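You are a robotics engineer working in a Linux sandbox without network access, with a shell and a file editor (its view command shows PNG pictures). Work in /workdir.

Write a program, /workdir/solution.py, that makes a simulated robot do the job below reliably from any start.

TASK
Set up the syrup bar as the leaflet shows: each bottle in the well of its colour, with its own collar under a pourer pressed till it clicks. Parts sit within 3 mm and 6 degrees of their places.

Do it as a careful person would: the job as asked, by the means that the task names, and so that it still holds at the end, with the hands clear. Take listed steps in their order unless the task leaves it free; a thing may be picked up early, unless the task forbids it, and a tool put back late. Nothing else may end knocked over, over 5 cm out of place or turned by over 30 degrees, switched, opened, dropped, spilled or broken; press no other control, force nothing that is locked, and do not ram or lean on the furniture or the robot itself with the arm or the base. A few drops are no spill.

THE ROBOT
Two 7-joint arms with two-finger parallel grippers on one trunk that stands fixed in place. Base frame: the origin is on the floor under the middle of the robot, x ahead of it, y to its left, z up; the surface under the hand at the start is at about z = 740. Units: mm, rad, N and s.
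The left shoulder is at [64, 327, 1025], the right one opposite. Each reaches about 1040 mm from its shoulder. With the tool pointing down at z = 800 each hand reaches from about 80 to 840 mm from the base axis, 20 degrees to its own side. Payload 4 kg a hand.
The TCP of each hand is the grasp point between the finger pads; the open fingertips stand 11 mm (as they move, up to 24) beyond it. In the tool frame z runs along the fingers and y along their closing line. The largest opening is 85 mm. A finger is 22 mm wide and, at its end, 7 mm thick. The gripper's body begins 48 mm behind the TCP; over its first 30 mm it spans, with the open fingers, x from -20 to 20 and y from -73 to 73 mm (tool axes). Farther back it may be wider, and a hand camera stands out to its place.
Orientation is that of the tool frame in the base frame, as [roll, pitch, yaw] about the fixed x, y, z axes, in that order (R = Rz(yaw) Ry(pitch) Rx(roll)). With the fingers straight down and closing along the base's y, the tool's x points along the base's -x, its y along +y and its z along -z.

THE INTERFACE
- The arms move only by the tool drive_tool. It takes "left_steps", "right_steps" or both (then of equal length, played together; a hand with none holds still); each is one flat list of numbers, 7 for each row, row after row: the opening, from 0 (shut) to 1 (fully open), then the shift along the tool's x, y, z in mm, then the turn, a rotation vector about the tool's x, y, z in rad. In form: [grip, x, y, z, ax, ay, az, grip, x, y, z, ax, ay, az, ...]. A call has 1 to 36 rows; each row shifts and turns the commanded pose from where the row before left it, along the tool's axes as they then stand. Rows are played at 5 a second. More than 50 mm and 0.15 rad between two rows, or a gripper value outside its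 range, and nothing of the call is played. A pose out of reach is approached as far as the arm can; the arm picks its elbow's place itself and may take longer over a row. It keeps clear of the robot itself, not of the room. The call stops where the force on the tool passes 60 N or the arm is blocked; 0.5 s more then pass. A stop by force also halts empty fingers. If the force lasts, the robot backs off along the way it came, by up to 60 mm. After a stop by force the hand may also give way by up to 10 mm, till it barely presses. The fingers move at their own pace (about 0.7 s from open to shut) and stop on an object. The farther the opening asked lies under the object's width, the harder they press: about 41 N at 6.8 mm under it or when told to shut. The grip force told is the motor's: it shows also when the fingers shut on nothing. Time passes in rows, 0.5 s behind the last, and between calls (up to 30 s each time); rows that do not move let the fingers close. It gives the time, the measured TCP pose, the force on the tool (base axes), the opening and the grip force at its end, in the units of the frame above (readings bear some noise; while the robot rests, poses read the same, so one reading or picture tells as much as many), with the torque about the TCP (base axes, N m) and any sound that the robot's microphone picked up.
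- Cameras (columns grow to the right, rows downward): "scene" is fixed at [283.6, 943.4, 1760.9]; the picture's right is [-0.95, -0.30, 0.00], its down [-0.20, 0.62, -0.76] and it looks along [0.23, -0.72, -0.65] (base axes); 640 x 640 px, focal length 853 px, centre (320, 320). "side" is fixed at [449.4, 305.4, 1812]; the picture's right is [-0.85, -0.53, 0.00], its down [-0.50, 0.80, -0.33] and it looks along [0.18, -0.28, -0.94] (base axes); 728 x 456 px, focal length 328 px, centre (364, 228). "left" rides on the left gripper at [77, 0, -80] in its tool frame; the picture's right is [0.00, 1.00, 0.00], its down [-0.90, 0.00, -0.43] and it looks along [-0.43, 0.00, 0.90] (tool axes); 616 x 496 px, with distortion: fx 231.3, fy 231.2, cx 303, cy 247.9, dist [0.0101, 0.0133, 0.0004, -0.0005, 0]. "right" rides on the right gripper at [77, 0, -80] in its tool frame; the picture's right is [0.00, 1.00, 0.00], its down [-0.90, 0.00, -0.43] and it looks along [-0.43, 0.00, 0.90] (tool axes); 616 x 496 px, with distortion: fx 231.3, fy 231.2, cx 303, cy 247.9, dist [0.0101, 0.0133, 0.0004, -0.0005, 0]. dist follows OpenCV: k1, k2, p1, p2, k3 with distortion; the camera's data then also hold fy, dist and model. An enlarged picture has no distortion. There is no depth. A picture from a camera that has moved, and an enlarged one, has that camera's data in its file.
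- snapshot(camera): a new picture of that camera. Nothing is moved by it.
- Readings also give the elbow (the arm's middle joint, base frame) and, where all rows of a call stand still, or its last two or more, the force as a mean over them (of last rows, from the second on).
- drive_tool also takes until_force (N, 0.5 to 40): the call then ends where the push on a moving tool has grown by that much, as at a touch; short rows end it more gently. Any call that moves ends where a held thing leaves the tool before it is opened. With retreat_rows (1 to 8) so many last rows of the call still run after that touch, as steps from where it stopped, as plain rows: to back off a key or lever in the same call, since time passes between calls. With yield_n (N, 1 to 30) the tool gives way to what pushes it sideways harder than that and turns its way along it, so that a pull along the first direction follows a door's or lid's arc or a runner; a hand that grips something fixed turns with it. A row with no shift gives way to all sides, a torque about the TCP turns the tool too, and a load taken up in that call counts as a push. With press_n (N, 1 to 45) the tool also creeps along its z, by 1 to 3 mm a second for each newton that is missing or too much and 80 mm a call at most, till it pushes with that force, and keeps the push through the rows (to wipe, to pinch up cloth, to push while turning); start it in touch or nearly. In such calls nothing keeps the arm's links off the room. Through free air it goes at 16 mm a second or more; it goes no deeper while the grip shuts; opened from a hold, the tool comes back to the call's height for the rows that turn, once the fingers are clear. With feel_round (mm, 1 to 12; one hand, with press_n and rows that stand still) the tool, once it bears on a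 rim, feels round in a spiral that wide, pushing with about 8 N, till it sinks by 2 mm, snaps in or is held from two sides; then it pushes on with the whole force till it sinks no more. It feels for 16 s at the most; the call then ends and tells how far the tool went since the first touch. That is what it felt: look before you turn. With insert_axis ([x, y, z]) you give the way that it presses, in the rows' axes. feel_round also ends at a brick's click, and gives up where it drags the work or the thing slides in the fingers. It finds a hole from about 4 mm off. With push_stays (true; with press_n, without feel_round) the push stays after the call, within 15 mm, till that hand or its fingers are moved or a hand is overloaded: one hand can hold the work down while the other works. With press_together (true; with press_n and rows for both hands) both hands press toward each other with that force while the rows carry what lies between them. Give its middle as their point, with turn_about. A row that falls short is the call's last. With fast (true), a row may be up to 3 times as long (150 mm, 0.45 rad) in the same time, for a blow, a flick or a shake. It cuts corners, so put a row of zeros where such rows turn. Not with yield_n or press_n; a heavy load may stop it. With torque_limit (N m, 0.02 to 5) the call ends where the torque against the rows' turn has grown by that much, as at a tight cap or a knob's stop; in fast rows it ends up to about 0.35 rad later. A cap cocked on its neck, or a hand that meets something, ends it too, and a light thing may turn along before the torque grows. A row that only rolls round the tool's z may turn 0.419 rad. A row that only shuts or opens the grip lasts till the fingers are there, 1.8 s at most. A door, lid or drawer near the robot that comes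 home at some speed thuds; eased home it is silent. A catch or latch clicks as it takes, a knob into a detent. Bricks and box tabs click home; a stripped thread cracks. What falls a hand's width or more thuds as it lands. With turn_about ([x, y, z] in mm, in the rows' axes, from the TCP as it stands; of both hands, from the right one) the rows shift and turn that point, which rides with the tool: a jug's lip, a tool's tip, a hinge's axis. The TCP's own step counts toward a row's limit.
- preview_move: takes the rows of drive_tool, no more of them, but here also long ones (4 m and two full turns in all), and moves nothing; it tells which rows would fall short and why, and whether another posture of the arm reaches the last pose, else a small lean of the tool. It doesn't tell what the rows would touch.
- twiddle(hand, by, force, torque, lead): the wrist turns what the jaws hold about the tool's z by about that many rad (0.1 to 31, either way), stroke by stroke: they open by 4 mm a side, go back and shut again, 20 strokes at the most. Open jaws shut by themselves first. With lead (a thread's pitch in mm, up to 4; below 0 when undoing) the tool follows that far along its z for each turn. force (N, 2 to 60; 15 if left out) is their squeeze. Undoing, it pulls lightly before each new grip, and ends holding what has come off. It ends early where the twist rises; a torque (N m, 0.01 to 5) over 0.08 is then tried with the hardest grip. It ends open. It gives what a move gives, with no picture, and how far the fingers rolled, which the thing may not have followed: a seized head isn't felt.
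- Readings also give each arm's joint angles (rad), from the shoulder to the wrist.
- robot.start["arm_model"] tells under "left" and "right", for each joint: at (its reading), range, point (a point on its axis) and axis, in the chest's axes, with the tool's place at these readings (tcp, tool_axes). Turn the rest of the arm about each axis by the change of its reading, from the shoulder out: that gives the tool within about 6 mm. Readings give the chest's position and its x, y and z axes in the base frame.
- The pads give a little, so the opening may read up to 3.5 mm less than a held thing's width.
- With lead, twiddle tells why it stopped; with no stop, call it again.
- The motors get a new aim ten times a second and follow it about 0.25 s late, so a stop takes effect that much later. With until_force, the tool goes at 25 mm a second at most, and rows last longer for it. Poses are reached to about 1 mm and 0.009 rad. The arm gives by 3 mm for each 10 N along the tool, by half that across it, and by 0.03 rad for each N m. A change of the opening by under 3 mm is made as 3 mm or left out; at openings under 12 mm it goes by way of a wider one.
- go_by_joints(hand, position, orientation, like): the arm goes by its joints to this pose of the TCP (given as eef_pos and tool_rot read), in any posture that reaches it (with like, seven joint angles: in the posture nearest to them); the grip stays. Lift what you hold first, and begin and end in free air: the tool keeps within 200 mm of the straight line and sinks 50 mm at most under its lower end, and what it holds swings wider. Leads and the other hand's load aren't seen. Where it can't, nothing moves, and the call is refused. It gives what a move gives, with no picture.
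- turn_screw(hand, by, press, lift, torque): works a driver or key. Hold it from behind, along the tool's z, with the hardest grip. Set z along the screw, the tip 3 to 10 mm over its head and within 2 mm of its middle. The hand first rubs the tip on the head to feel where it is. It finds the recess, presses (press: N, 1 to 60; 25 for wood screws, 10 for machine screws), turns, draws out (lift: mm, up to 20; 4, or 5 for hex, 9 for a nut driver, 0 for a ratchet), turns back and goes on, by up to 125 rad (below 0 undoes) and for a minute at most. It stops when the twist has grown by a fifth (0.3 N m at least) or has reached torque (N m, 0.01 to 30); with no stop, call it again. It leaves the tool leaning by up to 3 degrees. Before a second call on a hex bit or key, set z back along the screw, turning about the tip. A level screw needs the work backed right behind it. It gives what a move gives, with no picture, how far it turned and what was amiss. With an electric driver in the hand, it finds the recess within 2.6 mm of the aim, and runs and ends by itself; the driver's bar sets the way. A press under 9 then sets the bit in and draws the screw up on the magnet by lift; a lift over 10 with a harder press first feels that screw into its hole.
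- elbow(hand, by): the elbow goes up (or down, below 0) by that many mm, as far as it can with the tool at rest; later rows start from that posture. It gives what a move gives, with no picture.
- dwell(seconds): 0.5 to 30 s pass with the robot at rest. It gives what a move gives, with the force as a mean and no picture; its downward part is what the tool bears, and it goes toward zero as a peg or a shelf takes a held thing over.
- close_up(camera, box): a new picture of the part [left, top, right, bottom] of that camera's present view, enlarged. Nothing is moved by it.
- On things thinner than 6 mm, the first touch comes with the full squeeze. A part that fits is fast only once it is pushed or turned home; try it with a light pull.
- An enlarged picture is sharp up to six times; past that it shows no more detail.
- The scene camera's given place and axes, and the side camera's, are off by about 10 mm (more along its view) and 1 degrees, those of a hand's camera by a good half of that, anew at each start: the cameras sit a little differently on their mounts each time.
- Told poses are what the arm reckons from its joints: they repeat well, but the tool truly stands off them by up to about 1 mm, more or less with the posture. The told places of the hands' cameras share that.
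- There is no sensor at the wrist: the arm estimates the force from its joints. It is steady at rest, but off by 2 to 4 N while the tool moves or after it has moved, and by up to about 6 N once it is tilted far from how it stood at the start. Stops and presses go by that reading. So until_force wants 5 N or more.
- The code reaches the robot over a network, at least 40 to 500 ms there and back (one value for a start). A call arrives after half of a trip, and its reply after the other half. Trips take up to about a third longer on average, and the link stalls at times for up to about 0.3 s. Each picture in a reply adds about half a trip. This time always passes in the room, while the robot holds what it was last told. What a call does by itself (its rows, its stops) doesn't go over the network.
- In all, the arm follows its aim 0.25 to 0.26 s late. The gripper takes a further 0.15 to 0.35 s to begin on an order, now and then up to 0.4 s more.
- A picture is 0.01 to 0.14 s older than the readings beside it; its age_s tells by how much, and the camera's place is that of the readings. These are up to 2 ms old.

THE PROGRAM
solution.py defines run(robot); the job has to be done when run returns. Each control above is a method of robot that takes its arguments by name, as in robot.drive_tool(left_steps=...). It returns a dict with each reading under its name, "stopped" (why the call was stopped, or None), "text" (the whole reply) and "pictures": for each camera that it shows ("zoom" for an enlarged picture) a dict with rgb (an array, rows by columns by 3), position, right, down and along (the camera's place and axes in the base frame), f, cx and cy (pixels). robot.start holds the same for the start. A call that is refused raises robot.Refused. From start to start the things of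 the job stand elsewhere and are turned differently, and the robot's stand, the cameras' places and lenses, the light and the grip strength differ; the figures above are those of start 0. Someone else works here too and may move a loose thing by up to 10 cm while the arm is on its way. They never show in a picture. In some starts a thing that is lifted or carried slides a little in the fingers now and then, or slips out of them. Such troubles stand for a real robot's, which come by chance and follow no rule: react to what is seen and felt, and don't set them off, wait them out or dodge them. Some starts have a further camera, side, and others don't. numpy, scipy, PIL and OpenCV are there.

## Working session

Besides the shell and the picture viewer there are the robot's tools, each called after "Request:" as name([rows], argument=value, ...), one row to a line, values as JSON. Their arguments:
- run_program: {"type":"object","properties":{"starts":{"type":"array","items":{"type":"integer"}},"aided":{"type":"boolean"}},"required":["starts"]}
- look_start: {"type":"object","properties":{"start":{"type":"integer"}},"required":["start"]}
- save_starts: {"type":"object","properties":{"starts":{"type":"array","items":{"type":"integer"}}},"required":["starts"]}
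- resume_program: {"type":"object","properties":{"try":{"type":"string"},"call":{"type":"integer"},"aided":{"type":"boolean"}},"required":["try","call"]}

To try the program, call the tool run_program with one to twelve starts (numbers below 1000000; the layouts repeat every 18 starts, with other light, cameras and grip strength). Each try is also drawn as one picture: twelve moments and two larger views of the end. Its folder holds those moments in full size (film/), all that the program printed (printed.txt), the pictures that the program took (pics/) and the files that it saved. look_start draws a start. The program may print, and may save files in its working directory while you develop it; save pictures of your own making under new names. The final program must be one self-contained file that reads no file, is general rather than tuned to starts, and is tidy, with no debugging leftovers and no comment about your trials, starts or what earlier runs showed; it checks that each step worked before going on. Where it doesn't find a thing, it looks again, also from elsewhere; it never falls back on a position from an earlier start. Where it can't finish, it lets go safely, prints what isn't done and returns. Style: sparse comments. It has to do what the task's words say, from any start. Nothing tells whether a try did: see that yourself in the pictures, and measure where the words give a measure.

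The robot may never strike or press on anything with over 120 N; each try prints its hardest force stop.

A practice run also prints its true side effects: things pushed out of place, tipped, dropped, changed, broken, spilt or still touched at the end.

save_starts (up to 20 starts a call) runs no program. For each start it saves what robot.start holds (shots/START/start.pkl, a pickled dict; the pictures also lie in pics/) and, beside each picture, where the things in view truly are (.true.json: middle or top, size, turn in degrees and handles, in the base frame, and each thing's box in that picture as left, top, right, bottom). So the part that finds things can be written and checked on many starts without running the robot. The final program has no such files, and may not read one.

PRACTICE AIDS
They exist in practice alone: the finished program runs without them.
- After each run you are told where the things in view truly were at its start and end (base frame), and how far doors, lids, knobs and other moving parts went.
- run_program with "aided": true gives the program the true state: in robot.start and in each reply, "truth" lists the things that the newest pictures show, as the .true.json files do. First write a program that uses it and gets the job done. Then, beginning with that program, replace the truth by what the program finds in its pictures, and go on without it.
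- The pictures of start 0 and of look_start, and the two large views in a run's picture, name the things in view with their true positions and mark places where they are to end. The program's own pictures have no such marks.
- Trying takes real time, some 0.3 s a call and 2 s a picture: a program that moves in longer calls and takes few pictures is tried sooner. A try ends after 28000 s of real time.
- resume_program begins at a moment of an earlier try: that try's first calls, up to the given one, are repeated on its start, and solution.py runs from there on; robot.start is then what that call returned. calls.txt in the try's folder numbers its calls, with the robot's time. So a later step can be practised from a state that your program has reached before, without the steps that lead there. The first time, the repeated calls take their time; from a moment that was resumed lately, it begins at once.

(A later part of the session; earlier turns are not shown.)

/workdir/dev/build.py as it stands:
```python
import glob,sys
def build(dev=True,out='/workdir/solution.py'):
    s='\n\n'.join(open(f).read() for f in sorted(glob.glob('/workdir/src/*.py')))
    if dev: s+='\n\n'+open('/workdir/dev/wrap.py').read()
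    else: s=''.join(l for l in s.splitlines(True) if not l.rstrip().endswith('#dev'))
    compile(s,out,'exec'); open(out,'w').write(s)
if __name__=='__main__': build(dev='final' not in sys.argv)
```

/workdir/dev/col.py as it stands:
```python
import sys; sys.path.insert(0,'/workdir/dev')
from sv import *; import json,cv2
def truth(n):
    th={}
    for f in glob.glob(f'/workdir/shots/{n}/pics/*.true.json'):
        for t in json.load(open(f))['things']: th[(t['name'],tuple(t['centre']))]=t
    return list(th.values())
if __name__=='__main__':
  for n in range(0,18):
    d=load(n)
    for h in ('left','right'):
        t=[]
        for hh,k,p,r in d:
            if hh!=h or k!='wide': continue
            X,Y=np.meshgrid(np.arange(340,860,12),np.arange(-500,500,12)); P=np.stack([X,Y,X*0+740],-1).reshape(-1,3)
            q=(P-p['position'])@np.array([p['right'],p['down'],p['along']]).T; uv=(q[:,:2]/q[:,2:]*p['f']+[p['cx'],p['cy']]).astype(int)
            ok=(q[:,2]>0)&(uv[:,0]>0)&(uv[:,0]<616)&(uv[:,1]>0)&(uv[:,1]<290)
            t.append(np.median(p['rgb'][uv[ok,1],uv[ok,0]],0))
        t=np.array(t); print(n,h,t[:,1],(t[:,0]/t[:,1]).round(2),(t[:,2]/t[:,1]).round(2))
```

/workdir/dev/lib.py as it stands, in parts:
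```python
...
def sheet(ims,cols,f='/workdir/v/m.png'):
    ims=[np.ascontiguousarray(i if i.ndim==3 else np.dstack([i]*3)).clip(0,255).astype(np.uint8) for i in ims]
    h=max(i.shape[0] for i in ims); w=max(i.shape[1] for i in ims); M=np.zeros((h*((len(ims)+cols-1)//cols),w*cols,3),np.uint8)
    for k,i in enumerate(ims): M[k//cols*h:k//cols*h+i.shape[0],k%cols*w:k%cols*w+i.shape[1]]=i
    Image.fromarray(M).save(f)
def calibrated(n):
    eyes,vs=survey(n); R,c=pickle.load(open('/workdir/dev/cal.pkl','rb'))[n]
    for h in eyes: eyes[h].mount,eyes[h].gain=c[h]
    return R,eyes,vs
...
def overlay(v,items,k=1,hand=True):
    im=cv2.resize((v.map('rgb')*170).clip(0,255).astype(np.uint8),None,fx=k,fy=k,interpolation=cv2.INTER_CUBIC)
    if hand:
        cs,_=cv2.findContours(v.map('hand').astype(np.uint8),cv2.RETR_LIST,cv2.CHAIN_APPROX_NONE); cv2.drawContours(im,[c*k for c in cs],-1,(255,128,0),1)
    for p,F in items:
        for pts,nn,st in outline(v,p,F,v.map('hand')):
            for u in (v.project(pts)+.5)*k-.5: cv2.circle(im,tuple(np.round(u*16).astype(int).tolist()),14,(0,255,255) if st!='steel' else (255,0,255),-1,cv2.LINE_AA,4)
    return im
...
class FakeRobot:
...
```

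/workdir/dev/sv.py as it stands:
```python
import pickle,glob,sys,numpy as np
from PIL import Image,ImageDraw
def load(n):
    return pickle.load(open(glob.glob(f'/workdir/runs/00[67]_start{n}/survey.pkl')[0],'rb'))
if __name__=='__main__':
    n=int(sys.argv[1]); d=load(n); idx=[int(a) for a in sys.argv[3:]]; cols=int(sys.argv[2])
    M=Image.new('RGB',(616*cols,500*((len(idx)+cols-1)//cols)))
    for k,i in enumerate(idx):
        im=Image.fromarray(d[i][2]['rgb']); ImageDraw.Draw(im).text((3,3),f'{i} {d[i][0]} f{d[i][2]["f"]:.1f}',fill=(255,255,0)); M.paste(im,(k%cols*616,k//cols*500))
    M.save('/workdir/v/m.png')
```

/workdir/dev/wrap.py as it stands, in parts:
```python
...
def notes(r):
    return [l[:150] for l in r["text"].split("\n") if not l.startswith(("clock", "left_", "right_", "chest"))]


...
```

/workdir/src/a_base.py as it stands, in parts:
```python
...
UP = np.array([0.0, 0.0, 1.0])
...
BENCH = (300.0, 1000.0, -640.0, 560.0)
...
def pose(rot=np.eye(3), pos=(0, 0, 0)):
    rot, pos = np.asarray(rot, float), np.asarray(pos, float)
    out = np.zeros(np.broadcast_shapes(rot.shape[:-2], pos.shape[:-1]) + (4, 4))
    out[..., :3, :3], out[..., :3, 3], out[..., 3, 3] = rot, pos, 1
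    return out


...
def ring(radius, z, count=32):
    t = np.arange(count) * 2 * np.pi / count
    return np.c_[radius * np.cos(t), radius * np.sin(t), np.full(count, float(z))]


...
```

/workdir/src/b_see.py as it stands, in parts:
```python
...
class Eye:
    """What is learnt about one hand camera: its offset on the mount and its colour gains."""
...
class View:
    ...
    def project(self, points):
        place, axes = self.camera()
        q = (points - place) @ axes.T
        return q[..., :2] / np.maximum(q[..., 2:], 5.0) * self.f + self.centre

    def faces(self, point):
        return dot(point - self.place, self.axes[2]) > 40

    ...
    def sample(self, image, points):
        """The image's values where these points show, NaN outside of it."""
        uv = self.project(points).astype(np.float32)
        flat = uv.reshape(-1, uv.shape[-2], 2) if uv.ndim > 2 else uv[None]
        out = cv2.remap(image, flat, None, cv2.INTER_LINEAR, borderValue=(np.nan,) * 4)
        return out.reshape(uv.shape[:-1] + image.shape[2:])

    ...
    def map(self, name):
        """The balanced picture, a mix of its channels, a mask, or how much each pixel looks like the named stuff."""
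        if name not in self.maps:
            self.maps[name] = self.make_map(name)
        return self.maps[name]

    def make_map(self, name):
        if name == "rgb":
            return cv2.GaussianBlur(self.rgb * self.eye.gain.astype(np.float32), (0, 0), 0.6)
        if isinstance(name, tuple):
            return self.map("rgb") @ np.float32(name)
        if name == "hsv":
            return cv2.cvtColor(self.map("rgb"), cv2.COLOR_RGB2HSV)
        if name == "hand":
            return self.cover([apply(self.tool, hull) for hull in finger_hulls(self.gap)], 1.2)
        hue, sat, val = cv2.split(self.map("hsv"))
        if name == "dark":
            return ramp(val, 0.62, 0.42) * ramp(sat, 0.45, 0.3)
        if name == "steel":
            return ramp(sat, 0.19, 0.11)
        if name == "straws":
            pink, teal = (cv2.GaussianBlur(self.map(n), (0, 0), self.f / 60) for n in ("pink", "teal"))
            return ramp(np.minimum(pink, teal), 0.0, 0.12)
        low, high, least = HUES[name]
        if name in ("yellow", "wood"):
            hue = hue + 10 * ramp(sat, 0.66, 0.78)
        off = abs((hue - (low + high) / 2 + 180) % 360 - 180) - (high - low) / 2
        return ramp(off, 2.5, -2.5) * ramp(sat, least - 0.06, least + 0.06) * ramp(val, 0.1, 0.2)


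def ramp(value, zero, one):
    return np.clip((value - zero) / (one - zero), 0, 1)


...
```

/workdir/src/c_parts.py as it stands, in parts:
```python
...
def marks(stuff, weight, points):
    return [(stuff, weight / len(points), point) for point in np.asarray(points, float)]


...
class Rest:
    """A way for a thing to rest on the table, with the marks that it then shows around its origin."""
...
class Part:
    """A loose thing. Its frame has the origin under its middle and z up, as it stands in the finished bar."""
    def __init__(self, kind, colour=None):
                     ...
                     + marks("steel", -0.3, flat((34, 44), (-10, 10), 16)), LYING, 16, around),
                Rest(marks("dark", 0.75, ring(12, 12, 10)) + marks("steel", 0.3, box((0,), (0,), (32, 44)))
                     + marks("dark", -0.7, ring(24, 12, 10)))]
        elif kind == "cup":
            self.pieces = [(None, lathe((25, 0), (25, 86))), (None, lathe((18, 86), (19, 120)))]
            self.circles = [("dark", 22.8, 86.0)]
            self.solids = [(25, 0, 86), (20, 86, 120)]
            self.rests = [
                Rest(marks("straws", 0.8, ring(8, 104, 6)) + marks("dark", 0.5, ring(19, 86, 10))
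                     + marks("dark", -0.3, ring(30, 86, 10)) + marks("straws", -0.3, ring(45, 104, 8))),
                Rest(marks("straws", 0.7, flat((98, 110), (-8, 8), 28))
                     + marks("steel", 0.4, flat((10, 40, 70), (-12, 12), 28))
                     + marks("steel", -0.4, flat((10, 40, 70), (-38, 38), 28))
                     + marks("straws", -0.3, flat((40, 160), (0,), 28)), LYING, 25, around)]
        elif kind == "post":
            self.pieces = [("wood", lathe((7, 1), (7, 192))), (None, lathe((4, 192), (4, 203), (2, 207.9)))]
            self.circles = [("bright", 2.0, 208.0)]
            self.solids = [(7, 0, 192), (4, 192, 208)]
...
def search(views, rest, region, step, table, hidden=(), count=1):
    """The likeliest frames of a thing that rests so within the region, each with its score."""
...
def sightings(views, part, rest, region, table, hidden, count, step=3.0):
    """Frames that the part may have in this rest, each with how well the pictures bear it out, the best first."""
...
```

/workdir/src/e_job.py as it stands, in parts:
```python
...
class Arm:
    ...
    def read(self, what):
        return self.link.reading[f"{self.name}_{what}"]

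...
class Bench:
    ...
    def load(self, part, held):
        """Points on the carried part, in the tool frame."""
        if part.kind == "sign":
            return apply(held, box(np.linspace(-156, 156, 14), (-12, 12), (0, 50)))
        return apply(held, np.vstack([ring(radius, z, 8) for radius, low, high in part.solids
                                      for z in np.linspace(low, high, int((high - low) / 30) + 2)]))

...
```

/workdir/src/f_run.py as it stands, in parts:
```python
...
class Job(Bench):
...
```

View /workdir/v/m.png

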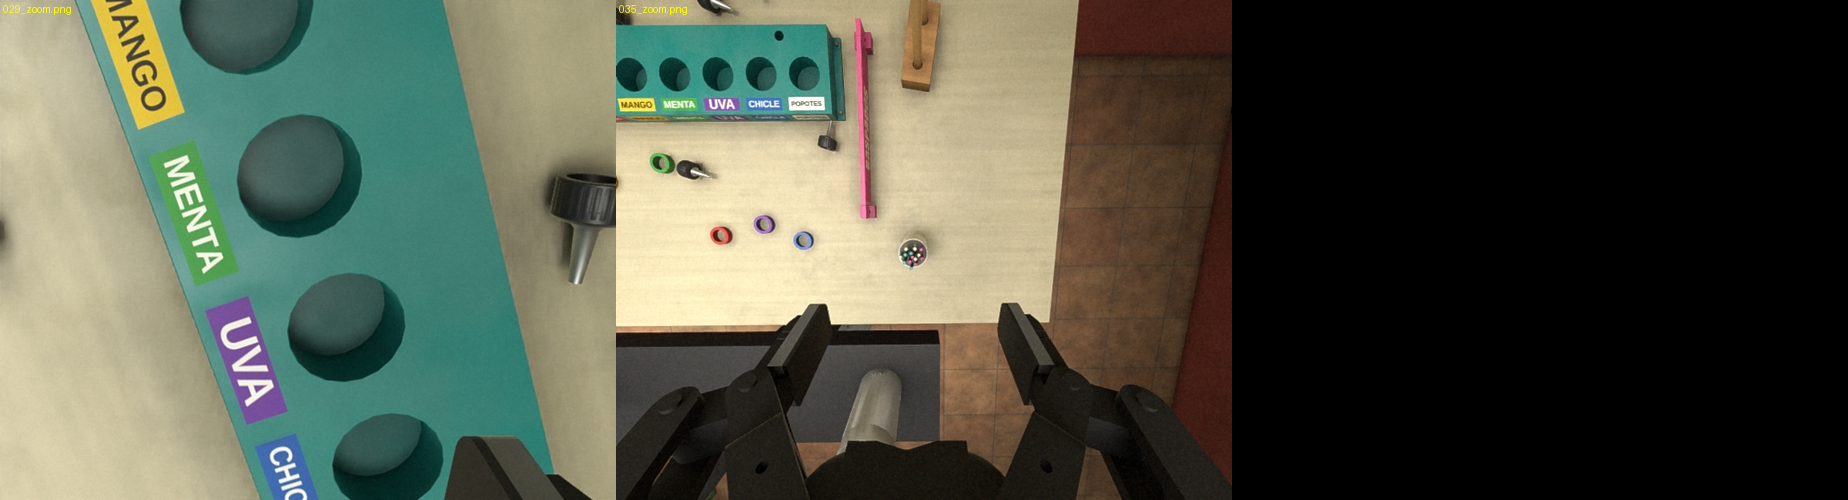

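```bash
cd /workdir/dev && cat >> lib.py <<'E'
class Run:
    def __init__(s,name):
        s.dir=sorted(glob.glob(f'/workdir/runs/{name}*'))[0]; s.state=pickle.load(open(s.dir+'/state.pkl','rb')); e=s.state['end']
        s.eyes={}
        for h,d in zip(('left','right'),e['arms']): s.eyes[h]=Eye(); s.eyes[h].mount,s.eyes[h].gain=d['mount'],d['gain']
        s.files=sorted(glob.glob(s.dir+'/pics/*_zoom.png'),key=lambda f:int(f.split('/')[-1].split('_')[0]))[-len(s.state['views']):]; s.rack=e['job']['rack']; s.calls=[v['call'] for v in s.state['views']]
    def view(s,call):
        k=s.calls.index(call); m=s.state['views'][k]
        return View(dict(rgb=np.array(Image.open(s.files[k]).convert('RGB')),f=m['f'],cx=m['centre'][0]+.5,cy=m['centre'][1]+.5),s.eyes[m['arm']],m['tool'],m['gap'])
    def survey(s,k=0):
        return [v for v in (s.view(c) for c in s.calls[:16]) if v.f<250]
    def job(s,call=None):
        j=Job(FakeRobot(0)); d=s.state['points'][call] if call else s.state['end']; vars(j).update(d['job'])
        for a,x in zip(j.arms,d['arms']):
            a.eye,a.aim=s.eyes[a.name],x['aim']
            if a.name==d['active']: j.active=a
        for p,x in zip(j.parts,d['parts']): vars(p).update(x)
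        return j
E
cat > t7.py <<'E'
from lib import *
ims=[]
for n,c in ((0,(382,-409)),(16,(404,-110)),(6,(377,51)),(3,(857,-467))):
    R,eyes,vs=calibrated(n); T=R[2,3]; W=[v for v in vs if v.f<250]; W=W[:5]+W[6:11]; p=Part('cup'); F=pose(pos=(*c,T))
    W=sorted([v for v in W if v.faces(F[:3,3]) and (abs(v.project(F[:3,3]+UP*100)-[308,250])<[290,230]).all() and not v.sample(v.map('hand').astype(np.float32),(F[:3,3]+UP*100)[None])[0]],key=lambda v:np.linalg.norm(v.place-F[:3,3]))[:3]
    for v in W:
        cc=(v.project(np.array([*c,830]))*4).astype(int).clip(120,[2464-120,2000-120]); cut=lambda im:im[cc[1]-120:cc[1]+120,cc[0]-120:cc[0]+120]
        ims.append(cut(overlay(v,[(p,F)],4))); ims.append(cut(cv2.resize(np.dstack([v.map('dark'),v.map('steel'),v.map('straws')]).astype(np.float32)*255,None,fx=4,fy=4)))
    while len(ims)%6: ims.append(ims[-1]*0)
sheet(ims,6)
E
python3 t7.py
```

```text
(no output)
```

View /workdir/v/m.png

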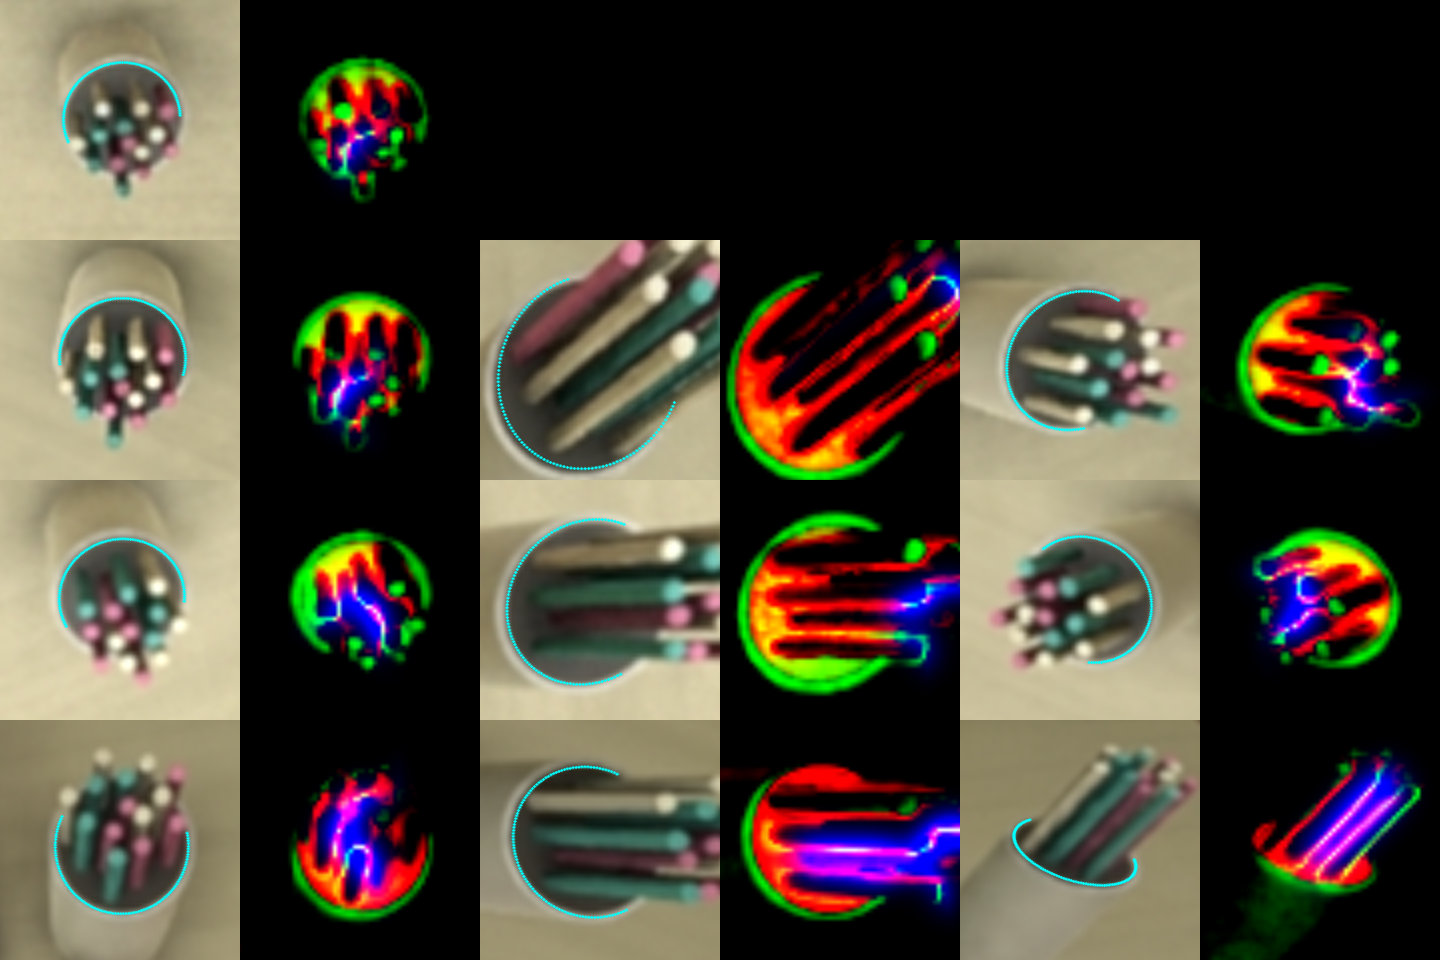

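```bash
cd /workdir && python3 - <<'E'
p='src/b_see.py'; s=open(p).read()
s=s.replace('''            pink, teal = (cv2.GaussianBlur(self.map(n), (0, 0), self.f / 60) for n in ("pink", "teal"))
            return ramp(np.minimum(pink, teal), 0.0, 0.12)
''','''            pink, teal = (cv2.GaussianBlur(ramp(abs(hue - middle), 32, 24) * ramp(sat, 0.12, 0.22), (0, 0), self.f / 45)
                          for middle in (326, 160))
            return ramp(np.minimum(pink, teal), 0.01, 0.09)
''')
open(p,'w').write(s)
p='src/c_parts.py'; s=open(p).read()
s=s.replace('''Rest(marks("straws", 0.8, ring(8, 104, 6)) + marks("dark", 0.5, ring(19, 86, 10))
                     + marks("dark", -0.3, ring(30, 86, 10)) + marks("straws", -0.3, ring(45, 104, 8))),''','''Rest(marks("straws", 0.7, ring(8, 108, 6)) + marks("dark", 0.7, ring(19, 86, 10))
                     + marks("dark", -0.3, ring(30, 86, 10)) + marks("straws", -0.5, ring(50, 108, 8))),''')
open(p,'w').write(s)
E
cd dev; cat > t7.py <<'E'
from lib import *
for n in range(18):
    R,eyes,vs=calibrated(n); T=R[2,3]; W=[v for v in vs if v.f<250]; W=W[:5]+W[6:11]; p=Part('cup'); c=[t['centre'][:2] for t in truth(n) if 'cup' in t['name']][0]
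    print(n,[(round(s,2),int(np.linalg.norm(F[:2,3]-c))) for F,s in search(W,p.rest,BENCH,3,T,(),5)],[(round(q,2),int(np.linalg.norm(F[:2,3]-c))) for q,F in sightings(W,p,p.rest,BENCH,T,(),5)],[round(q,2) for q,F in sightings(W,p,p.rests[1],BENCH,T,(),5)])
E
python3 t7.py
```

```text
0 [(0.67, 4), (0.46, 581), (0.44, 573), (0.34, 594), (0.4, 560)] [(0.8, 0), (0.3, 569), (0.29, 582)] [0.0, 0.0, 0.0]
1 [(0.93, 3), (0.5, 19), (0.46, 335), (0.42, 336), (0.43, 342)] [(0.9, 0), (0.33, 346), (0.32, 338)] [0.53, 0.0, 0.0]
2 [(0.75, 2), (0.47, 573), (0.44, 561), (0.43, 588), (0.34, 18)] [(0.84, 0), (0.33, 563)] [0.36, 0.0, 0.0, 0.0]
3 [(0.93, 1), (0.54, 18), (0.37, 27), (0.35, 18), (0.38, 142)] [(0.95, 0), (0.28, 139), (0.25, 32)] [0.37, 0.34, 0.33, 0.26]
4 [(0.77, 1), (0.48, 72), (0.46, 19), (0.44, 64), (0.4, 84)] [(0.82, 0), (0.3, 73), (0.3, 66), (0.27, 87)] [0.37, 0.31, 0.0]
5 [(0.64, 5), (0.43, 461), (0.41, 497), (0.4, 464), (0.39, 479)] [(0.75, 1), (0.27, 482), (0.25, 500), (0.19, 459)] [0.51, 0.33, 0.0]
6 [(0.81, 2), (0.51, 544), (0.41, 549), (0.42, 541), (0.35, 563)] [(0.89, 0), (0.31, 546)] [0.29, 0.0, 0.0, 0.0]
7 [(0.76, 2), (0.41, 162), (0.42, 143), (0.37, 182), (0.4, 20)] [(0.83, 0), (0.28, 141), (0.26, 183)] [0.42, 0.35, 0.0, 0.0]
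8 [(0.93, 2), (0.62, 18), (0.54, 119), (0.58, 105), (0.45, 91)] [(0.9, 0), (0.31, 116), (0.28, 92)] [0.33, 0.0, 0.0, 0.0]
9 [(0.86, 1), (0.64, 343), (0.59, 348), (0.58, 343), (0.46, 18)] [(0.91, 0), (0.39, 345)] [0.0, 0.0, 0.0]
10 [(0.69, 3), (0.48, 141), (0.46, 149), (0.39, 132), (0.42, 165)] [(0.73, 0), (0.33, 142), (0.29, 131)] [0.36, 0.35, 0.0, 0.0]
11 [(0.7, 3), (0.51, 204), (0.47, 183), (0.43, 220), (0.41, 233)] [(0.83, 1), (0.33, 205), (0.3, 185), (0.24, 238)] [0.33, 0.31, 0.29]
12 [(0.81, 3), (0.59, 356), (0.54, 357), (0.49, 359), (0.49, 364)] [(0.82, 1), (0.36, 360), (0.34, 357), (0.27, 368)] [0.5, 0.31, 0.0, 0.0]
13 [(0.96, 1), (0.61, 20), (0.64, 430), (0.62, 430), (0.55, 427)] [(0.94, 0), (0.32, 428), (0.26, 28)] [0.39, 0.35, 0.0, 0.0]
14 [(0.88, 1), (0.67, 19), (0.64, 130), (0.58, 151), (0.5, 115)] [(0.87, 0), (0.34, 129)] [0.41, 0.36, 0.0, 0.0]
15 [(0.82, 2), (0.56, 165), (0.54, 197), (0.52, 218), (0.54, 145)] [(0.88, 0), (0.34, 169), (0.33, 201)] [0.32, 0.0, 0.0]
16 [(0.8, 2), (0.68, 498), (0.58, 506), (0.54, 494), (0.47, 485)] [(0.85, 0), (0.33, 499)] [0.0, 0.0]
17 [(0.76, 2), (0.59, 436), (0.54, 433), (0.51, 440), (0.45, 424)] [(0.86, 0), (0.32, 437), (0.32, 442)] [0.33, 0.29, 0.0]
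```

```bash
cd /workdir && sed -i 's/if not l.startswith(("clock", "left_", "right_", "chest"))\]/if not l.startswith(("clock", "left_", "right_", "chest", "left joints", "right joints"))]/' dev/wrap.py && python3 dev/build.py
```

```text
(no output)
```

Request:
run_program(starts=[0])

```text
start 0: the program ran to its end; ended at 937 s after 628 calls; force stops 0; side effects: none; picture: runs/014_start0/film.png
truly, at the start (base frame, mm): red syrup bottle middle [592.0, 401.0, 814.0], turned 172.0 degrees; red collar middle [406.0, -26.0, 746.0], turned -107.0 degrees; yellow syrup bottle middle [726.0, 210.0, 814.0], turned -117.0 degrees; yellow collar middle [513.0, 179.0, 746.0], turned -40.0 degrees; green syrup bottle middle [682.0, 332.0, 814.0], turned -12.0 degrees; green collar middle [544.0, 64.0, 746.0], turned 39.0 degrees; purple syrup bottle middle [598.0, 209.0, 814.0], turned -128.0 degrees; purple collar middle [428.0, -114.0, 746.0], turned 27.0 degrees; blue syrup bottle middle [485.0, 279.0, 814.0], turned 131.0 degrees; blue collar middle [395.0, -188.0, 746.0], turned -6.0 degrees; white straw cup middle [382.0, -409.0, 800.0], turned 101.0 degrees; sign post middle [696.0, -419.0, 844.0], turned -99.0 degrees; sign post middle [761.0, -429.0, 844.0], turned -99.0 degrees; pink sign middle [595.0, -324.0, 765.0], turned 179.0 degrees; black pourer middle [526.0, -8.0, 756.0], turned -109.0 degrees; black pourer middle [797.0, 91.0, 756.0], turned -11.0 degrees
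truly, at the end (base frame, mm): red syrup bottle middle [680.0, 129.0, 820.0], turned 160.0 degrees; red collar middle [680.0, 129.0, 874.0], turned -95.0 degrees; yellow syrup bottle middle [680.0, 58.0, 820.0], turned -129.0 degrees; yellow collar middle [681.0, 57.0, 874.0], turned 31.0 degrees; green syrup bottle middle [680.0, -15.0, 820.0], turned -37.0 degrees; green collar middle [681.0, -15.0, 874.0], turned 75.0 degrees; purple syrup bottle middle [680.0, -86.0, 820.0], turned -139.0 degrees; purple collar middle [680.0, -85.0, 874.0], turned -19.0 degrees; blue syrup bottle middle [680.0, -158.0, 820.0], turned 107.0 degrees; blue collar middle [680.0, -158.0, 874.0], turned -43.0 degrees; white straw cup middle [679.0, -229.0, 806.0], turned 77.0 degrees; sign post middle [736.0, -194.0, 850.0], turned -87.0 degrees; sign post middle [736.0, 94.0, 850.0], turned -75.0 degrees; pink sign middle [736.0, -50.0, 961.0], turned 90.0 degrees; black pourer middle [680.0, -15.0, 906.0], turned 3.0 degrees; black pourer middle [680.0, -158.0, 906.0], turned -136.0 degrees
the pourer is not where it was
there is no way to place the pourer
calls 628 clock 937.0 real 678 surveys 3
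```

```bash
cd /workdir; grep -vE "^[0-9]+   (left|right) |around|seen " runs/014*/log.txt | cut -c1-200
```

```text
16 rack [678. -60. 740.] 0.8926478624343872
46 calibrated [679.7 -50.2 739.8] 0.06842494401567444 0.9921294271972015 [array([-3.1, -0.4,  2.5, -2.7, 10.3,  1.6]), array([ 4.1, -2.1, -4.7, -7.3,  2.7, -4.4])] [0 1 2 3 4] [0.6 1.  0.7 0.6 0.8]
46 leaflet [896.  -34.  739.8] 1.272226095199585
46 block [ 729.5 -424.5  739.8] 0.829499836968842
46 == checkpoint 64.2
46 plan purple bottle right 0.33 direct pick [595.3 208.1 889.7] [36. 20. -0.] 42.0 place [675.8 -88.  895.7] [24. 20. -0.] 36.0
52 inspect purple bottle [-1.4 -1.7  0. ] 0.0 0.67 at [597.4 209.  739.8]
57   in hand tight [-0.1  0.3  0. ] 0.2 0.51
57   in hand loose 0 0 [-8.4 -0.5 -1.6] 3.0 0.72
57   in hand loose 0 7 [-4.4 -0.5 -0.6] 1.5 0.72
57   in hand loose 0 -7 [-4.5 -0.5 -0.8] 1.6 0.71
57   in hand loose 0 16 [18.4 -0.1  2.9] 6.8 0.38
57   in hand loose 0 -16 [-34.4  -0.3 -17.6] 14.8 0.53
57   in hand loose 7 0 [-4.9 -0.5  0.1] 1.4 0.71
57   in hand loose 7 7 [2.1 0.4 2.1] 1.3 0.6
57   in hand loose 7 -7 [1.2 0.3 1.9] 0.9 0.63
57   in hand loose 7 16 [2.2 0.5 2. ] 1.3 0.6
57   in hand loose 7 -16 [-36.5  -0.3 -11.8] 14.1 0.73
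60   in hand tight [-0.1 -0.2  0. ] 0.0 0.67
60   in hand loose 0 0 [-4.6 -0.5 -0.4] 1.5 0.7
60   rack offset [-0.4 -0.1] 0.92
67 confirm purple bottle [-0.7  0.6] 0.79
67 == checkpoint 107.8
67 plan blue bottle right 0.39 direct pick [481.5 276.6 889.7] [48. 20. -0.] 42.0 place [ 675.9 -160.   895.7] [24. 20. -0.] 36.0
73 inspect blue bottle [ 0.8 -0.7  0. ] 0.0 0.98 at [485.2 279.1 739.8]
78   in hand tight [ 0.   0.4 -0.1] 0.3 0.92
78   in hand loose 0 0 [ 0.3  0.5 -0.8] 0.3 0.93
81   in hand tight [ 0.   0.4 -0.1] 0.3 0.91
81   in hand loose 0 0 [ 0.3  0.5 -0.7] 0.3 0.92
81   rack offset [-0.6  0. ] 0.94
89 confirm blue bottle [-0.7  0.6] 0.89
89 == checkpoint 137.7
89 plan yellow bottle left 0.42 direct pick [723.9 209.7 888.9] [-12.  10.  -0.] 42.0 place [677.8  58.6 894.9] [-24.  10.  -0.] 36.0
97 inspect yellow bottle [-0.   0.6  0. ] 0.0 0.88 at [725.8 209.9 739.8]
102   in hand tight [ 0.  -0.3  0.2] 0.1 0.91
102   in hand loose 0 0 [ 0.2 -0.2 -0.4] 0.2 0.94
105   in hand tight [ 0.2 -0.3  0.2] 0.1 0.79
105   in hand loose 0 0 [ 2.8 -0.6  0.8] 1.0 0.8
105   rack offset [-0.   0.4] 0.99
112 confirm yellow bottle [0.3 0.1] 0.97
112 == checkpoint 168.6
112 plan red bottle left 0.16 direct pick [591.7 402.  887.3] [ 0.  0. -0.] 42.0 place [679.5 129.8 893.3] [-12.   0.  -0.] 36.0
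118 inspect red bottle [ 0.3 -0.9  0. ] 0.0 0.97 at [592.  401.  739.8]
123   in hand tight [-0.1  0.7  0.1] 0.4 0.97
123   in hand loose 0 0 [-0.1  0.8 -0.2] 0.4 0.96
126   in hand tight [-0.3 -0.   0.1] 0.1 0.75
126   in hand loose 0 0 [ 4.7 -0.5 -0.2] 1.7 0.71
126   rack offset [0. 0.] 0.93
134 confirm red bottle [ 0.2 -0.4] 0.93
134 == checkpoint 197.3
134 plan green bottle left 0.16 direct pick [680.3 332.5 888.9] [ 0. 10. -0.] 42.0 place [677.9 -13.4 894.9] [-24.  10.  -0.] 36.0
140 inspect green bottle [-0.7 -0.5  0. ] 0.0 0.92 at [681.6 332.  739.8]
145   in hand tight [-0.4 -0.2 -0.1] 0.2 0.67
145   in hand loose 0 0 [-0.4 -0.2 -0.7] 0.4 0.66
148   in hand tight [-0.5 -0.2  0. ] 0.2 0.73
148   in hand loose 0 0 [-0.7 -0.2  0.4] 0.2 0.74
148   rack offset [-0.3  0.2] 0.94
155 confirm green bottle [-0.  -0.4] 0.77
155 == checkpoint 225.3
155 plan red collar left 1.6 direct pick [406.  -26.1 763.6] [-36.   0.  -0.] 54.0 place [679.5 129.8 891.6] [-24.   0.  -0.] 48.0
161 inspect red collar [0.2 0.8 0. ] 0.0 0.97 at [406.2 -25.3 739.8]
166   in hand tight [-0.1 -0.   0.2] 0.0 0.97
166   in hand loose 0 0 [-0.6 -0.   0.9] 0.2 0.97
169   in hand tight [-0.1 -0.   0.2] 0.0 1.0
169   in hand loose 0 0 [-0.5 -0.   0.8] 0.4 1.0
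169   rack offset [0. 0.] nan
177 confirm red collar [-0.2 -0. ] 0.52
177 == checkpoint 253.9
177 plan green collar left 1.66 direct pick [543.3  65.1 765.2] [-72.  10.  -0.] 54.0 place [678.6 -13.4 893.2] [-36.  10.  -0.] 48.0
183 inspect green collar [0.1 0.3 0. ] 0.0 0.91 at [543.9  64.  739.8]
188   in hand tight [-0.1 -0.   0.1] 0.0 0.95
188   in hand loose 0 0 [-2.  0.  2.] 1.2 0.52
191   in hand tight [-0.  -0.   0.2] 0.0 0.78
191   in hand loose 0 0 [-0.6 -0.   0.8] 0.0 0.8
191   rack offset [0. 0.] nan
198 confirm green collar [-1.4  1.3] 0.65
198 == checkpoint 281.2
198 plan yellow collar left 1.83 direct pick [512.6 180.4 765.2] [-96.  10.  -0.] 54.0 place [678.3  58.4 893.2] [-24.  10.  -0.] 48.0
204 inspect yellow collar [0.4 0.3 0. ] 0.0 0.93 at [512.9 179.3 739.8]
209   in hand tight [ 0.1 -0.   0.2] 0.0 0.98
209   in hand loose 0 0 [-2.6  0.1  2.7] 2.5 0.6
212   in hand tight [ 0.1 -0.1  0.2] 0.0 0.86
212   in hand loose 0 0 [-0.2 -0.1  0.6] 0.4 0.84
212   rack offset [0. 0.] nan
219 confirm yellow collar [-1.9 -0. ] 0.65
219 == checkpoint 310.5
219 plan purple collar left 1.87 direct pick [ 424.5 -114.9  766. ] [12. 20. -0.] 54.0 place [677.2 -84.4 894. ] [-36.  20.  -0.] 48.0
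225 inspect purple collar [-0.1  0.6  0. ] 0.0 0.76 at [ 427.4 -113.6  739.8]
230   in hand tight [0.1 0.1 0.2] 0.0 0.32
230   in hand loose 0 0 [-3.   0.   4.2] 3.9 0.93
230   in hand loose 0 7 [-2.1  0.1  3.4] 11.5 0.98
230   in hand loose 0 -7 [-4.6  0.1  4. ] 12.2 1.0
230   in hand loose 0 16 [-0.5  0.1  1.7] 16.2 1.0
230   in hand loose 0 -16 [-3.9  0.   3.7] 11.3 1.0
230   in hand loose 7 0 [-3.8  0.1  4.9] 4.2 0.89
230   in hand loose 7 7 [-3.1  0.1  4.4] 8.6 0.95
230   in hand loose 7 -7 [-4.8  0.1  4.4] 12.2 1.0
230   in hand loose 7 16 [-1.8  0.1  3.1] 13.1 1.0
230   in hand loose 7 -16 [-4.9  0.   4.3] 13.5 1.0
233   in hand tight [-0.   0.1  0.1] 0.0 0.2
233   in hand loose 0 0 [-3.1  0.   4.4] 4.2 0.84
233   in hand loose 0 7 [-2.1  0.1  3.5] 12.1 0.98
233   in hand loose 0 -7 [-4.8  0.   4.3] 12.3 0.98
233   in hand loose 0 16 [-0.5  0.1  1.9] 16.4 0.93
233   in hand loose 0 -16 [-4.2 -0.   4. ] 11.3 0.97
233   in hand loose 7 0 [-4.   0.   5.3] 4.7 0.81
233   in hand loose 7 7 [-3.1  0.1  4.6] 9.6 0.95
233   in hand loose 7 -7 [-4.9 -0.   4.6] 12.2 1.0
233   in hand loose 7 16 [-1.8  0.   3.2] 13.7 0.95
233   in hand loose 7 -16 [-5.2  0.   4.7] 13.6 0.92
235   in hand tight [-0.  0. -0.] 0.0 0.95
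235   in hand loose 0 0 [-0.2  0.   0.2] 0.3 0.93
235   rack offset [0. 0.] nan
244 confirm purple collar [-0.5  0.4] 0.72
244 == checkpoint 358.1
244 plan blue collar left 1.97 direct pick [ 389.6 -188.5  766.1] [ 0. 28. -0.] 54.0 place [ 675.7 -155.2  894.1] [-36.  28.  -0.] 48.0
250 inspect blue collar [-0.4  1.   0. ] 0.0 1.0 at [ 394.4 -187.5  739.8]
255   in hand tight [ 0.  -0.   0.3] 0.0 1.0
255   in hand loose 0 0 [-1.3 -0.   1.2] 3.2 1.0
258   in hand tight [-0.3  0.1 -0. ] 0.0 0.57
258   in hand loose 0 0 [-1.9  0.1  2.2] 2.9 0.9
260   in hand tight [-0.  -0.   0.1] 0.0 0.82
260   in hand loose 0 0 [ 0.1 -0.   0.1] 0.5 0.76
260   rack offset [-0.2  0.3] 0.93
267 confirm blue collar [-0.7  0.3] 0.7
267 == checkpoint 387.7
267 plan pourer left 1.07 direct pick [525.   -8.9 765.8] [-110.  -45.   -0.] 49.5 place [ 676.8 -148.7  907.3] [-72.  45.  -0.] 43.5
273 inspect pourer [0. 0. 0.] 0.0 0.0 at [533.2  14.2 755.8]
273 FAILURE the pourer is not where it was
313 leaflet [896.  -34.  739.8] 1.2997992038726807
313 block [ 729.4 -424.9  739.8] 0.8170905865367253
313 == checkpoint 449.0
313 plan pourer right 1.15 direct pick [ 831.6 -160.3  767.3] [-6. 25.  0.] 49.5 place [676.2 -97.1 903. ] [-108.  -65.   -0.] 43.5
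319 inspect pourer [ 0.2 -0.2  0. ] 0.7 0.81 at [ 851.9 -162.7  755.8]
324   in hand tight [-0.3 -0.  -0.1] 0.0 0.59
324   in hand loose 0 0 [-1.1 -0.1  2.1] 2.1 0.76
327   in hand tight [-0.2 -0.  -0.1] 0.0 0.79
327   in hand loose 0 0 [-0.7 -0.1  1.7] 2.6 0.94
329   in hand tight [-0. -0.  0.] 0.0 0.94
329   in hand loose 0 0 [-0.2 -0.   0.3] 0.2 0.94
329   rack offset [0. 0.] nan
337 confirm pourer [0.3 0.8] 0.7
346 clicked True
346 == checkpoint 504.8
346 plan pourer right 1.88 direct pick [ 582.2 -255.2  766.6] [-15. -12.  -0.] 49.5 place [669.7 134.2 898.8] [-24.  78.  -0.] 43.5
352 inspect pourer [-0.6  0.4  0. ] 0.6 0.98 at [ 566.1 -250.5  755.8]
357   in hand tight [-0.  -0.1 -0. ] 0.0 0.77
357   in hand loose 0 0 [ 0.4 -0.1 -0.4] 0.1 0.73
360   in hand tight [-0.1 -0.1 -0.1] 0.0 0.65
360   in hand loose 0 0 [ 0.  -0.1 -0.2] 1.0 0.63
360   rack offset [0. 0.] nan
367 confirm pourer [ 0.5 -0.3] 0.75
379 clicked True
379 == checkpoint 554.7
379 plan pourer left 1.16 direct pick [478.9 -51.6 765.8] [-148.  -45.   -0.] 49.5 place [678.6  -4.2 907.3] [-84.  45.  -0.] 43.5
385 inspect pourer [-0.9  0.3  0. ] 0.1 0.9 at [499.  -38.5 755.8]
390   in hand tight [ 0.2 -0.   0.3] 0.0 0.66
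390   in hand loose 0 0 [-0. -0.  1.] 0.2 0.66
393   in hand tight [ 0.2 -0.   0.4] 0.0 0.94
393   in hand loose 0 0 [-0.3 -0.   1. ] 0.3 0.91
393   rack offset [0. 0.] nan
401 confirm pourer [ 0.4 -0.5] 0.9
411 clicked True
411 == checkpoint 605.6
411 plan pourer right 3.59 direct pick [797.6 -83.9 767.3] [68. 25.  0.] 40.5 place [668.4  60.2 903. ] [168. -65.  -0.] 43.5
419 inspect pourer [ 0.2 -0.4  0. ] 0.5 0.77 at [805.3 -65.5 755.8]
424   in hand tight [ 0.1 -0.   0.1] 0.0 0.64
424   in hand loose 0 0 [-0.4 -0.   1.9] 2.3 0.82
427   in hand tight [ 0.3 -0.   0.2] 0.0 0.85
427   in hand loose 0 0 [-0.2 -0.1  1.8] 1.9 0.91
427   rack offset [0. 0.] nan
435 confirm pourer [ 1.5 -0.4] 0.75
445 clicked True
445 == checkpoint 662.7
445 FAILURE there is no way to place the pourer
482   no way True
485   no way True
487 leaflet [896.  -34.  739.8] 1.2695387601852417
487 block [ 729.  -424.1  739.8] 0.830035474316817
487 == checkpoint 721.5
487 plan pourer left 1.85 relay pick [804.8  91.8 769.5] [-11.  15. -12.] 25.5 place [471.2 -62.9 769.5] [ 0. 15. 12.] 19.5
493 inspect pourer [-0.   0.7  0. ] 0.2 0.82 at [773.5  95.4 755.8]
498   in hand tight [0. 0. 0.] 0.0 nan
498   in hand loose 0 0 [0. 0. 0.] 0.0 nan
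498   in hand loose 0 7 [-0.9 -0.   4.2] 7.0 nan
498   in hand loose 0 -7 [ 1.4  0.  -4.1] 7.0 nan
498   in hand loose 0 16 [-1.2 -0.   9.7] 16.0 nan
498   in hand loose 0 -16 [ 3.8 -0.  -9. ] 16.0 nan
498   in hand loose 7 0 [-1.8 -1.5  6.6] 0.0 nan
498   in hand loose 7 7 [-2.6 -1.5 10.8] 7.0 nan
498   in hand loose 7 -7 [-0.4 -1.5  2.6] 7.0 nan
498   in hand loose 7 16 [-3.  -1.5 16.3] 16.0 nan
498   in hand loose 7 -16 [ 2.  -1.5 -2.4] 16.0 nan
501   in hand tight [0. 0. 0.] 0.0 nan
501   in hand loose 0 0 [0. 0. 0.] 0.0 nan
501   in hand loose 0 7 [-0.9  0.   4.2] 7.0 nan
501   in hand loose 0 -7 [ 1.4 -0.  -4.1] 7.0 nan
501   in hand loose 0 16 [-1.2 -0.   9.7] 16.0 nan
501   in hand loose 0 -16 [ 3.8  0.  -9. ] 16.0 nan
501   in hand loose 7 0 [-1.8  1.4  6.6] 0.0 nan
501   in hand loose 7 7 [-2.6  1.4 10.8] 7.0 nan
501   in hand loose 7 -7 [-0.4  1.4  2.6] 7.0 nan
501   in hand loose 7 16 [-3.   1.4 16.3] 16.0 nan
501   in hand loose 7 -16 [ 2.   1.4 -2.4] 16.0 nan
506 == checkpoint 754.9
506 plan pourer left 1.3 direct pick [460.2 -60.  767.3] [  0. -25.  -0.] 49.5 place [ 668.6 -160.6  903. ] [12. 65. -0.] 43.5
512 inspect pourer [ 0.2 -2.3  0. ] 0.6 1.0 at [440.2 -62.3 755.8]
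517   in hand tight [0. 0. 0.] 0.0 0.78
517   in hand loose 0 0 [-0.1  0.   0.1] 0.0 0.78
520   in hand tight [-0.1  0.   0. ] 0.0 0.84
520   in hand loose 0 0 [-0.2  0.   0.3] 0.5 0.84
520   rack offset [0. 0.] nan
528 confirm pourer [-0.8  0.3] 0.79
540 clicked True
540 == checkpoint 809.7
540 plan cup right 0.5 direct pick [ 384.1 -409.4  828. ] [-24. -10.  -0.] 68.0 place [ 681.  -231.4  834. ] [-48. -10.  -0.] 62.0
546 inspect cup [-0.4 -0.2  0. ] 0.0 1.0 at [ 382.2 -408.9  739.8]
551   in hand tight [ 0.2 -0.2  0.3] 0.1 0.93
551   in hand loose 0 0 [ 6.1  0.1 -2.5] 1.1 1.0
554   in hand tight [ 0.3 -0.1  0.3] 0.0 0.97
554   in hand loose 0 0 [ 6.1  0.1 -2.6] 1.1 0.96
554   rack offset [-0.1  0.9] 0.97
561 confirm cup [-0.4  0.7] 1.0
561 == checkpoint 837.3
561 plan post right 0.15 direct pick [ 695.  -418.5  930.3] [ 0. 10. -0.] 32.0 place [ 734.4 -194.5  936.3] [12. 10. -0.] 26.0
567 inspect post [-0.6 -0.8  0. ] 0.0 0.63 at [ 695.8 -419.4  739.8]
572   in hand tight [-0.4 -0.2 -0.1] 0.1 0.47
572   in hand loose 0 0 [-4.1 -0.3 -7.2] 1.9 0.54
572   in hand loose 0 7 [-1.8 -0.2 -4.8] 0.7 0.5
572   in hand loose 0 -7 [-7.6 -0.2  0.9] 3.4 0.56
572   in hand loose 0 16 [40.4 -1.3  0. ] 13.0 0.15
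572   in hand loose 0 -16 [-11.8  -0.3  -4.5] 5.7 0.37
572   in hand loose 7 0 [-8.4 -0.2  3.2] 3.1 0.54
572   in hand loose 7 7 [-5.3 -0.2  6.2] 1.7 0.53
572   in hand loose 7 -7 [-8.3 -0.2  2.7] 3.2 0.53
572   in hand loose 7 16 [32.4 -1.2  5.9] 11.1 0.15
572   in hand loose 7 -16 [-17.4  -0.3  -0.2] 7.5 0.37
575   in hand tight [-0. -0. -0.] 0.0 0.93
575   in hand loose 0 0 [ 0.9  0.  -2.3] 0.6 0.92
575   rack offset [-0.4 -0.2] 0.96
582 confirm post [-0.2 -0.5] 1.0
582 == checkpoint 865.7
582 plan post right 0.53 direct pick [ 756.7 -428.2  931.1] [ 0. 28. -0.] 32.0 place [731.   91.8 937.1] [24. 28. -0.] 26.0
588 inspect post [-1.1 -1.5  0. ] 0.0 0.24 at [ 760.5 -429.7  739.8]
593   in hand tight [-0.5  1.  -0.4] 0.4 0.58
593   in hand loose 0 0 [-1.9  0.1 -2.8] 0.8 0.48
596   in hand tight [-0.4  0.7 -0.3] 0.2 1.0
596   in hand loose 0 0 [-0.   0.7 -1.1] 0.2 1.0
596   rack offset [ 0.5 -0.2] 0.91
603 confirm post [ 0.7 -0. ] 1.0
603 == checkpoint 895.1
603 plan sign left 2.79 direct pick [ 584.7 -323.6  787.1] [-1. 57. -0.] 26.0 place [735.7 -40.5 985.1] [-90.  57.  -0.] 20.0
611 inspect sign [0.8 0.3 0. ] 0.0 0.93 at [ 595.2 -323.5  739.8]
616   in hand tight [ 0.1 -0.   0.1] 0.2 0.93
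616   in hand loose 0 0 [-0.7  0.   1.6] 0.7 0.93
619   in hand tight [ 0.1 -0.   0. ] 0.1 0.91
619   in hand loose 0 0 [ 0.2 -0.   0.3] 0.1 0.91
619   rack offset [-0.2 -0.1] 1.0
626 confirm sign [0.2 0.1] 0.91
```

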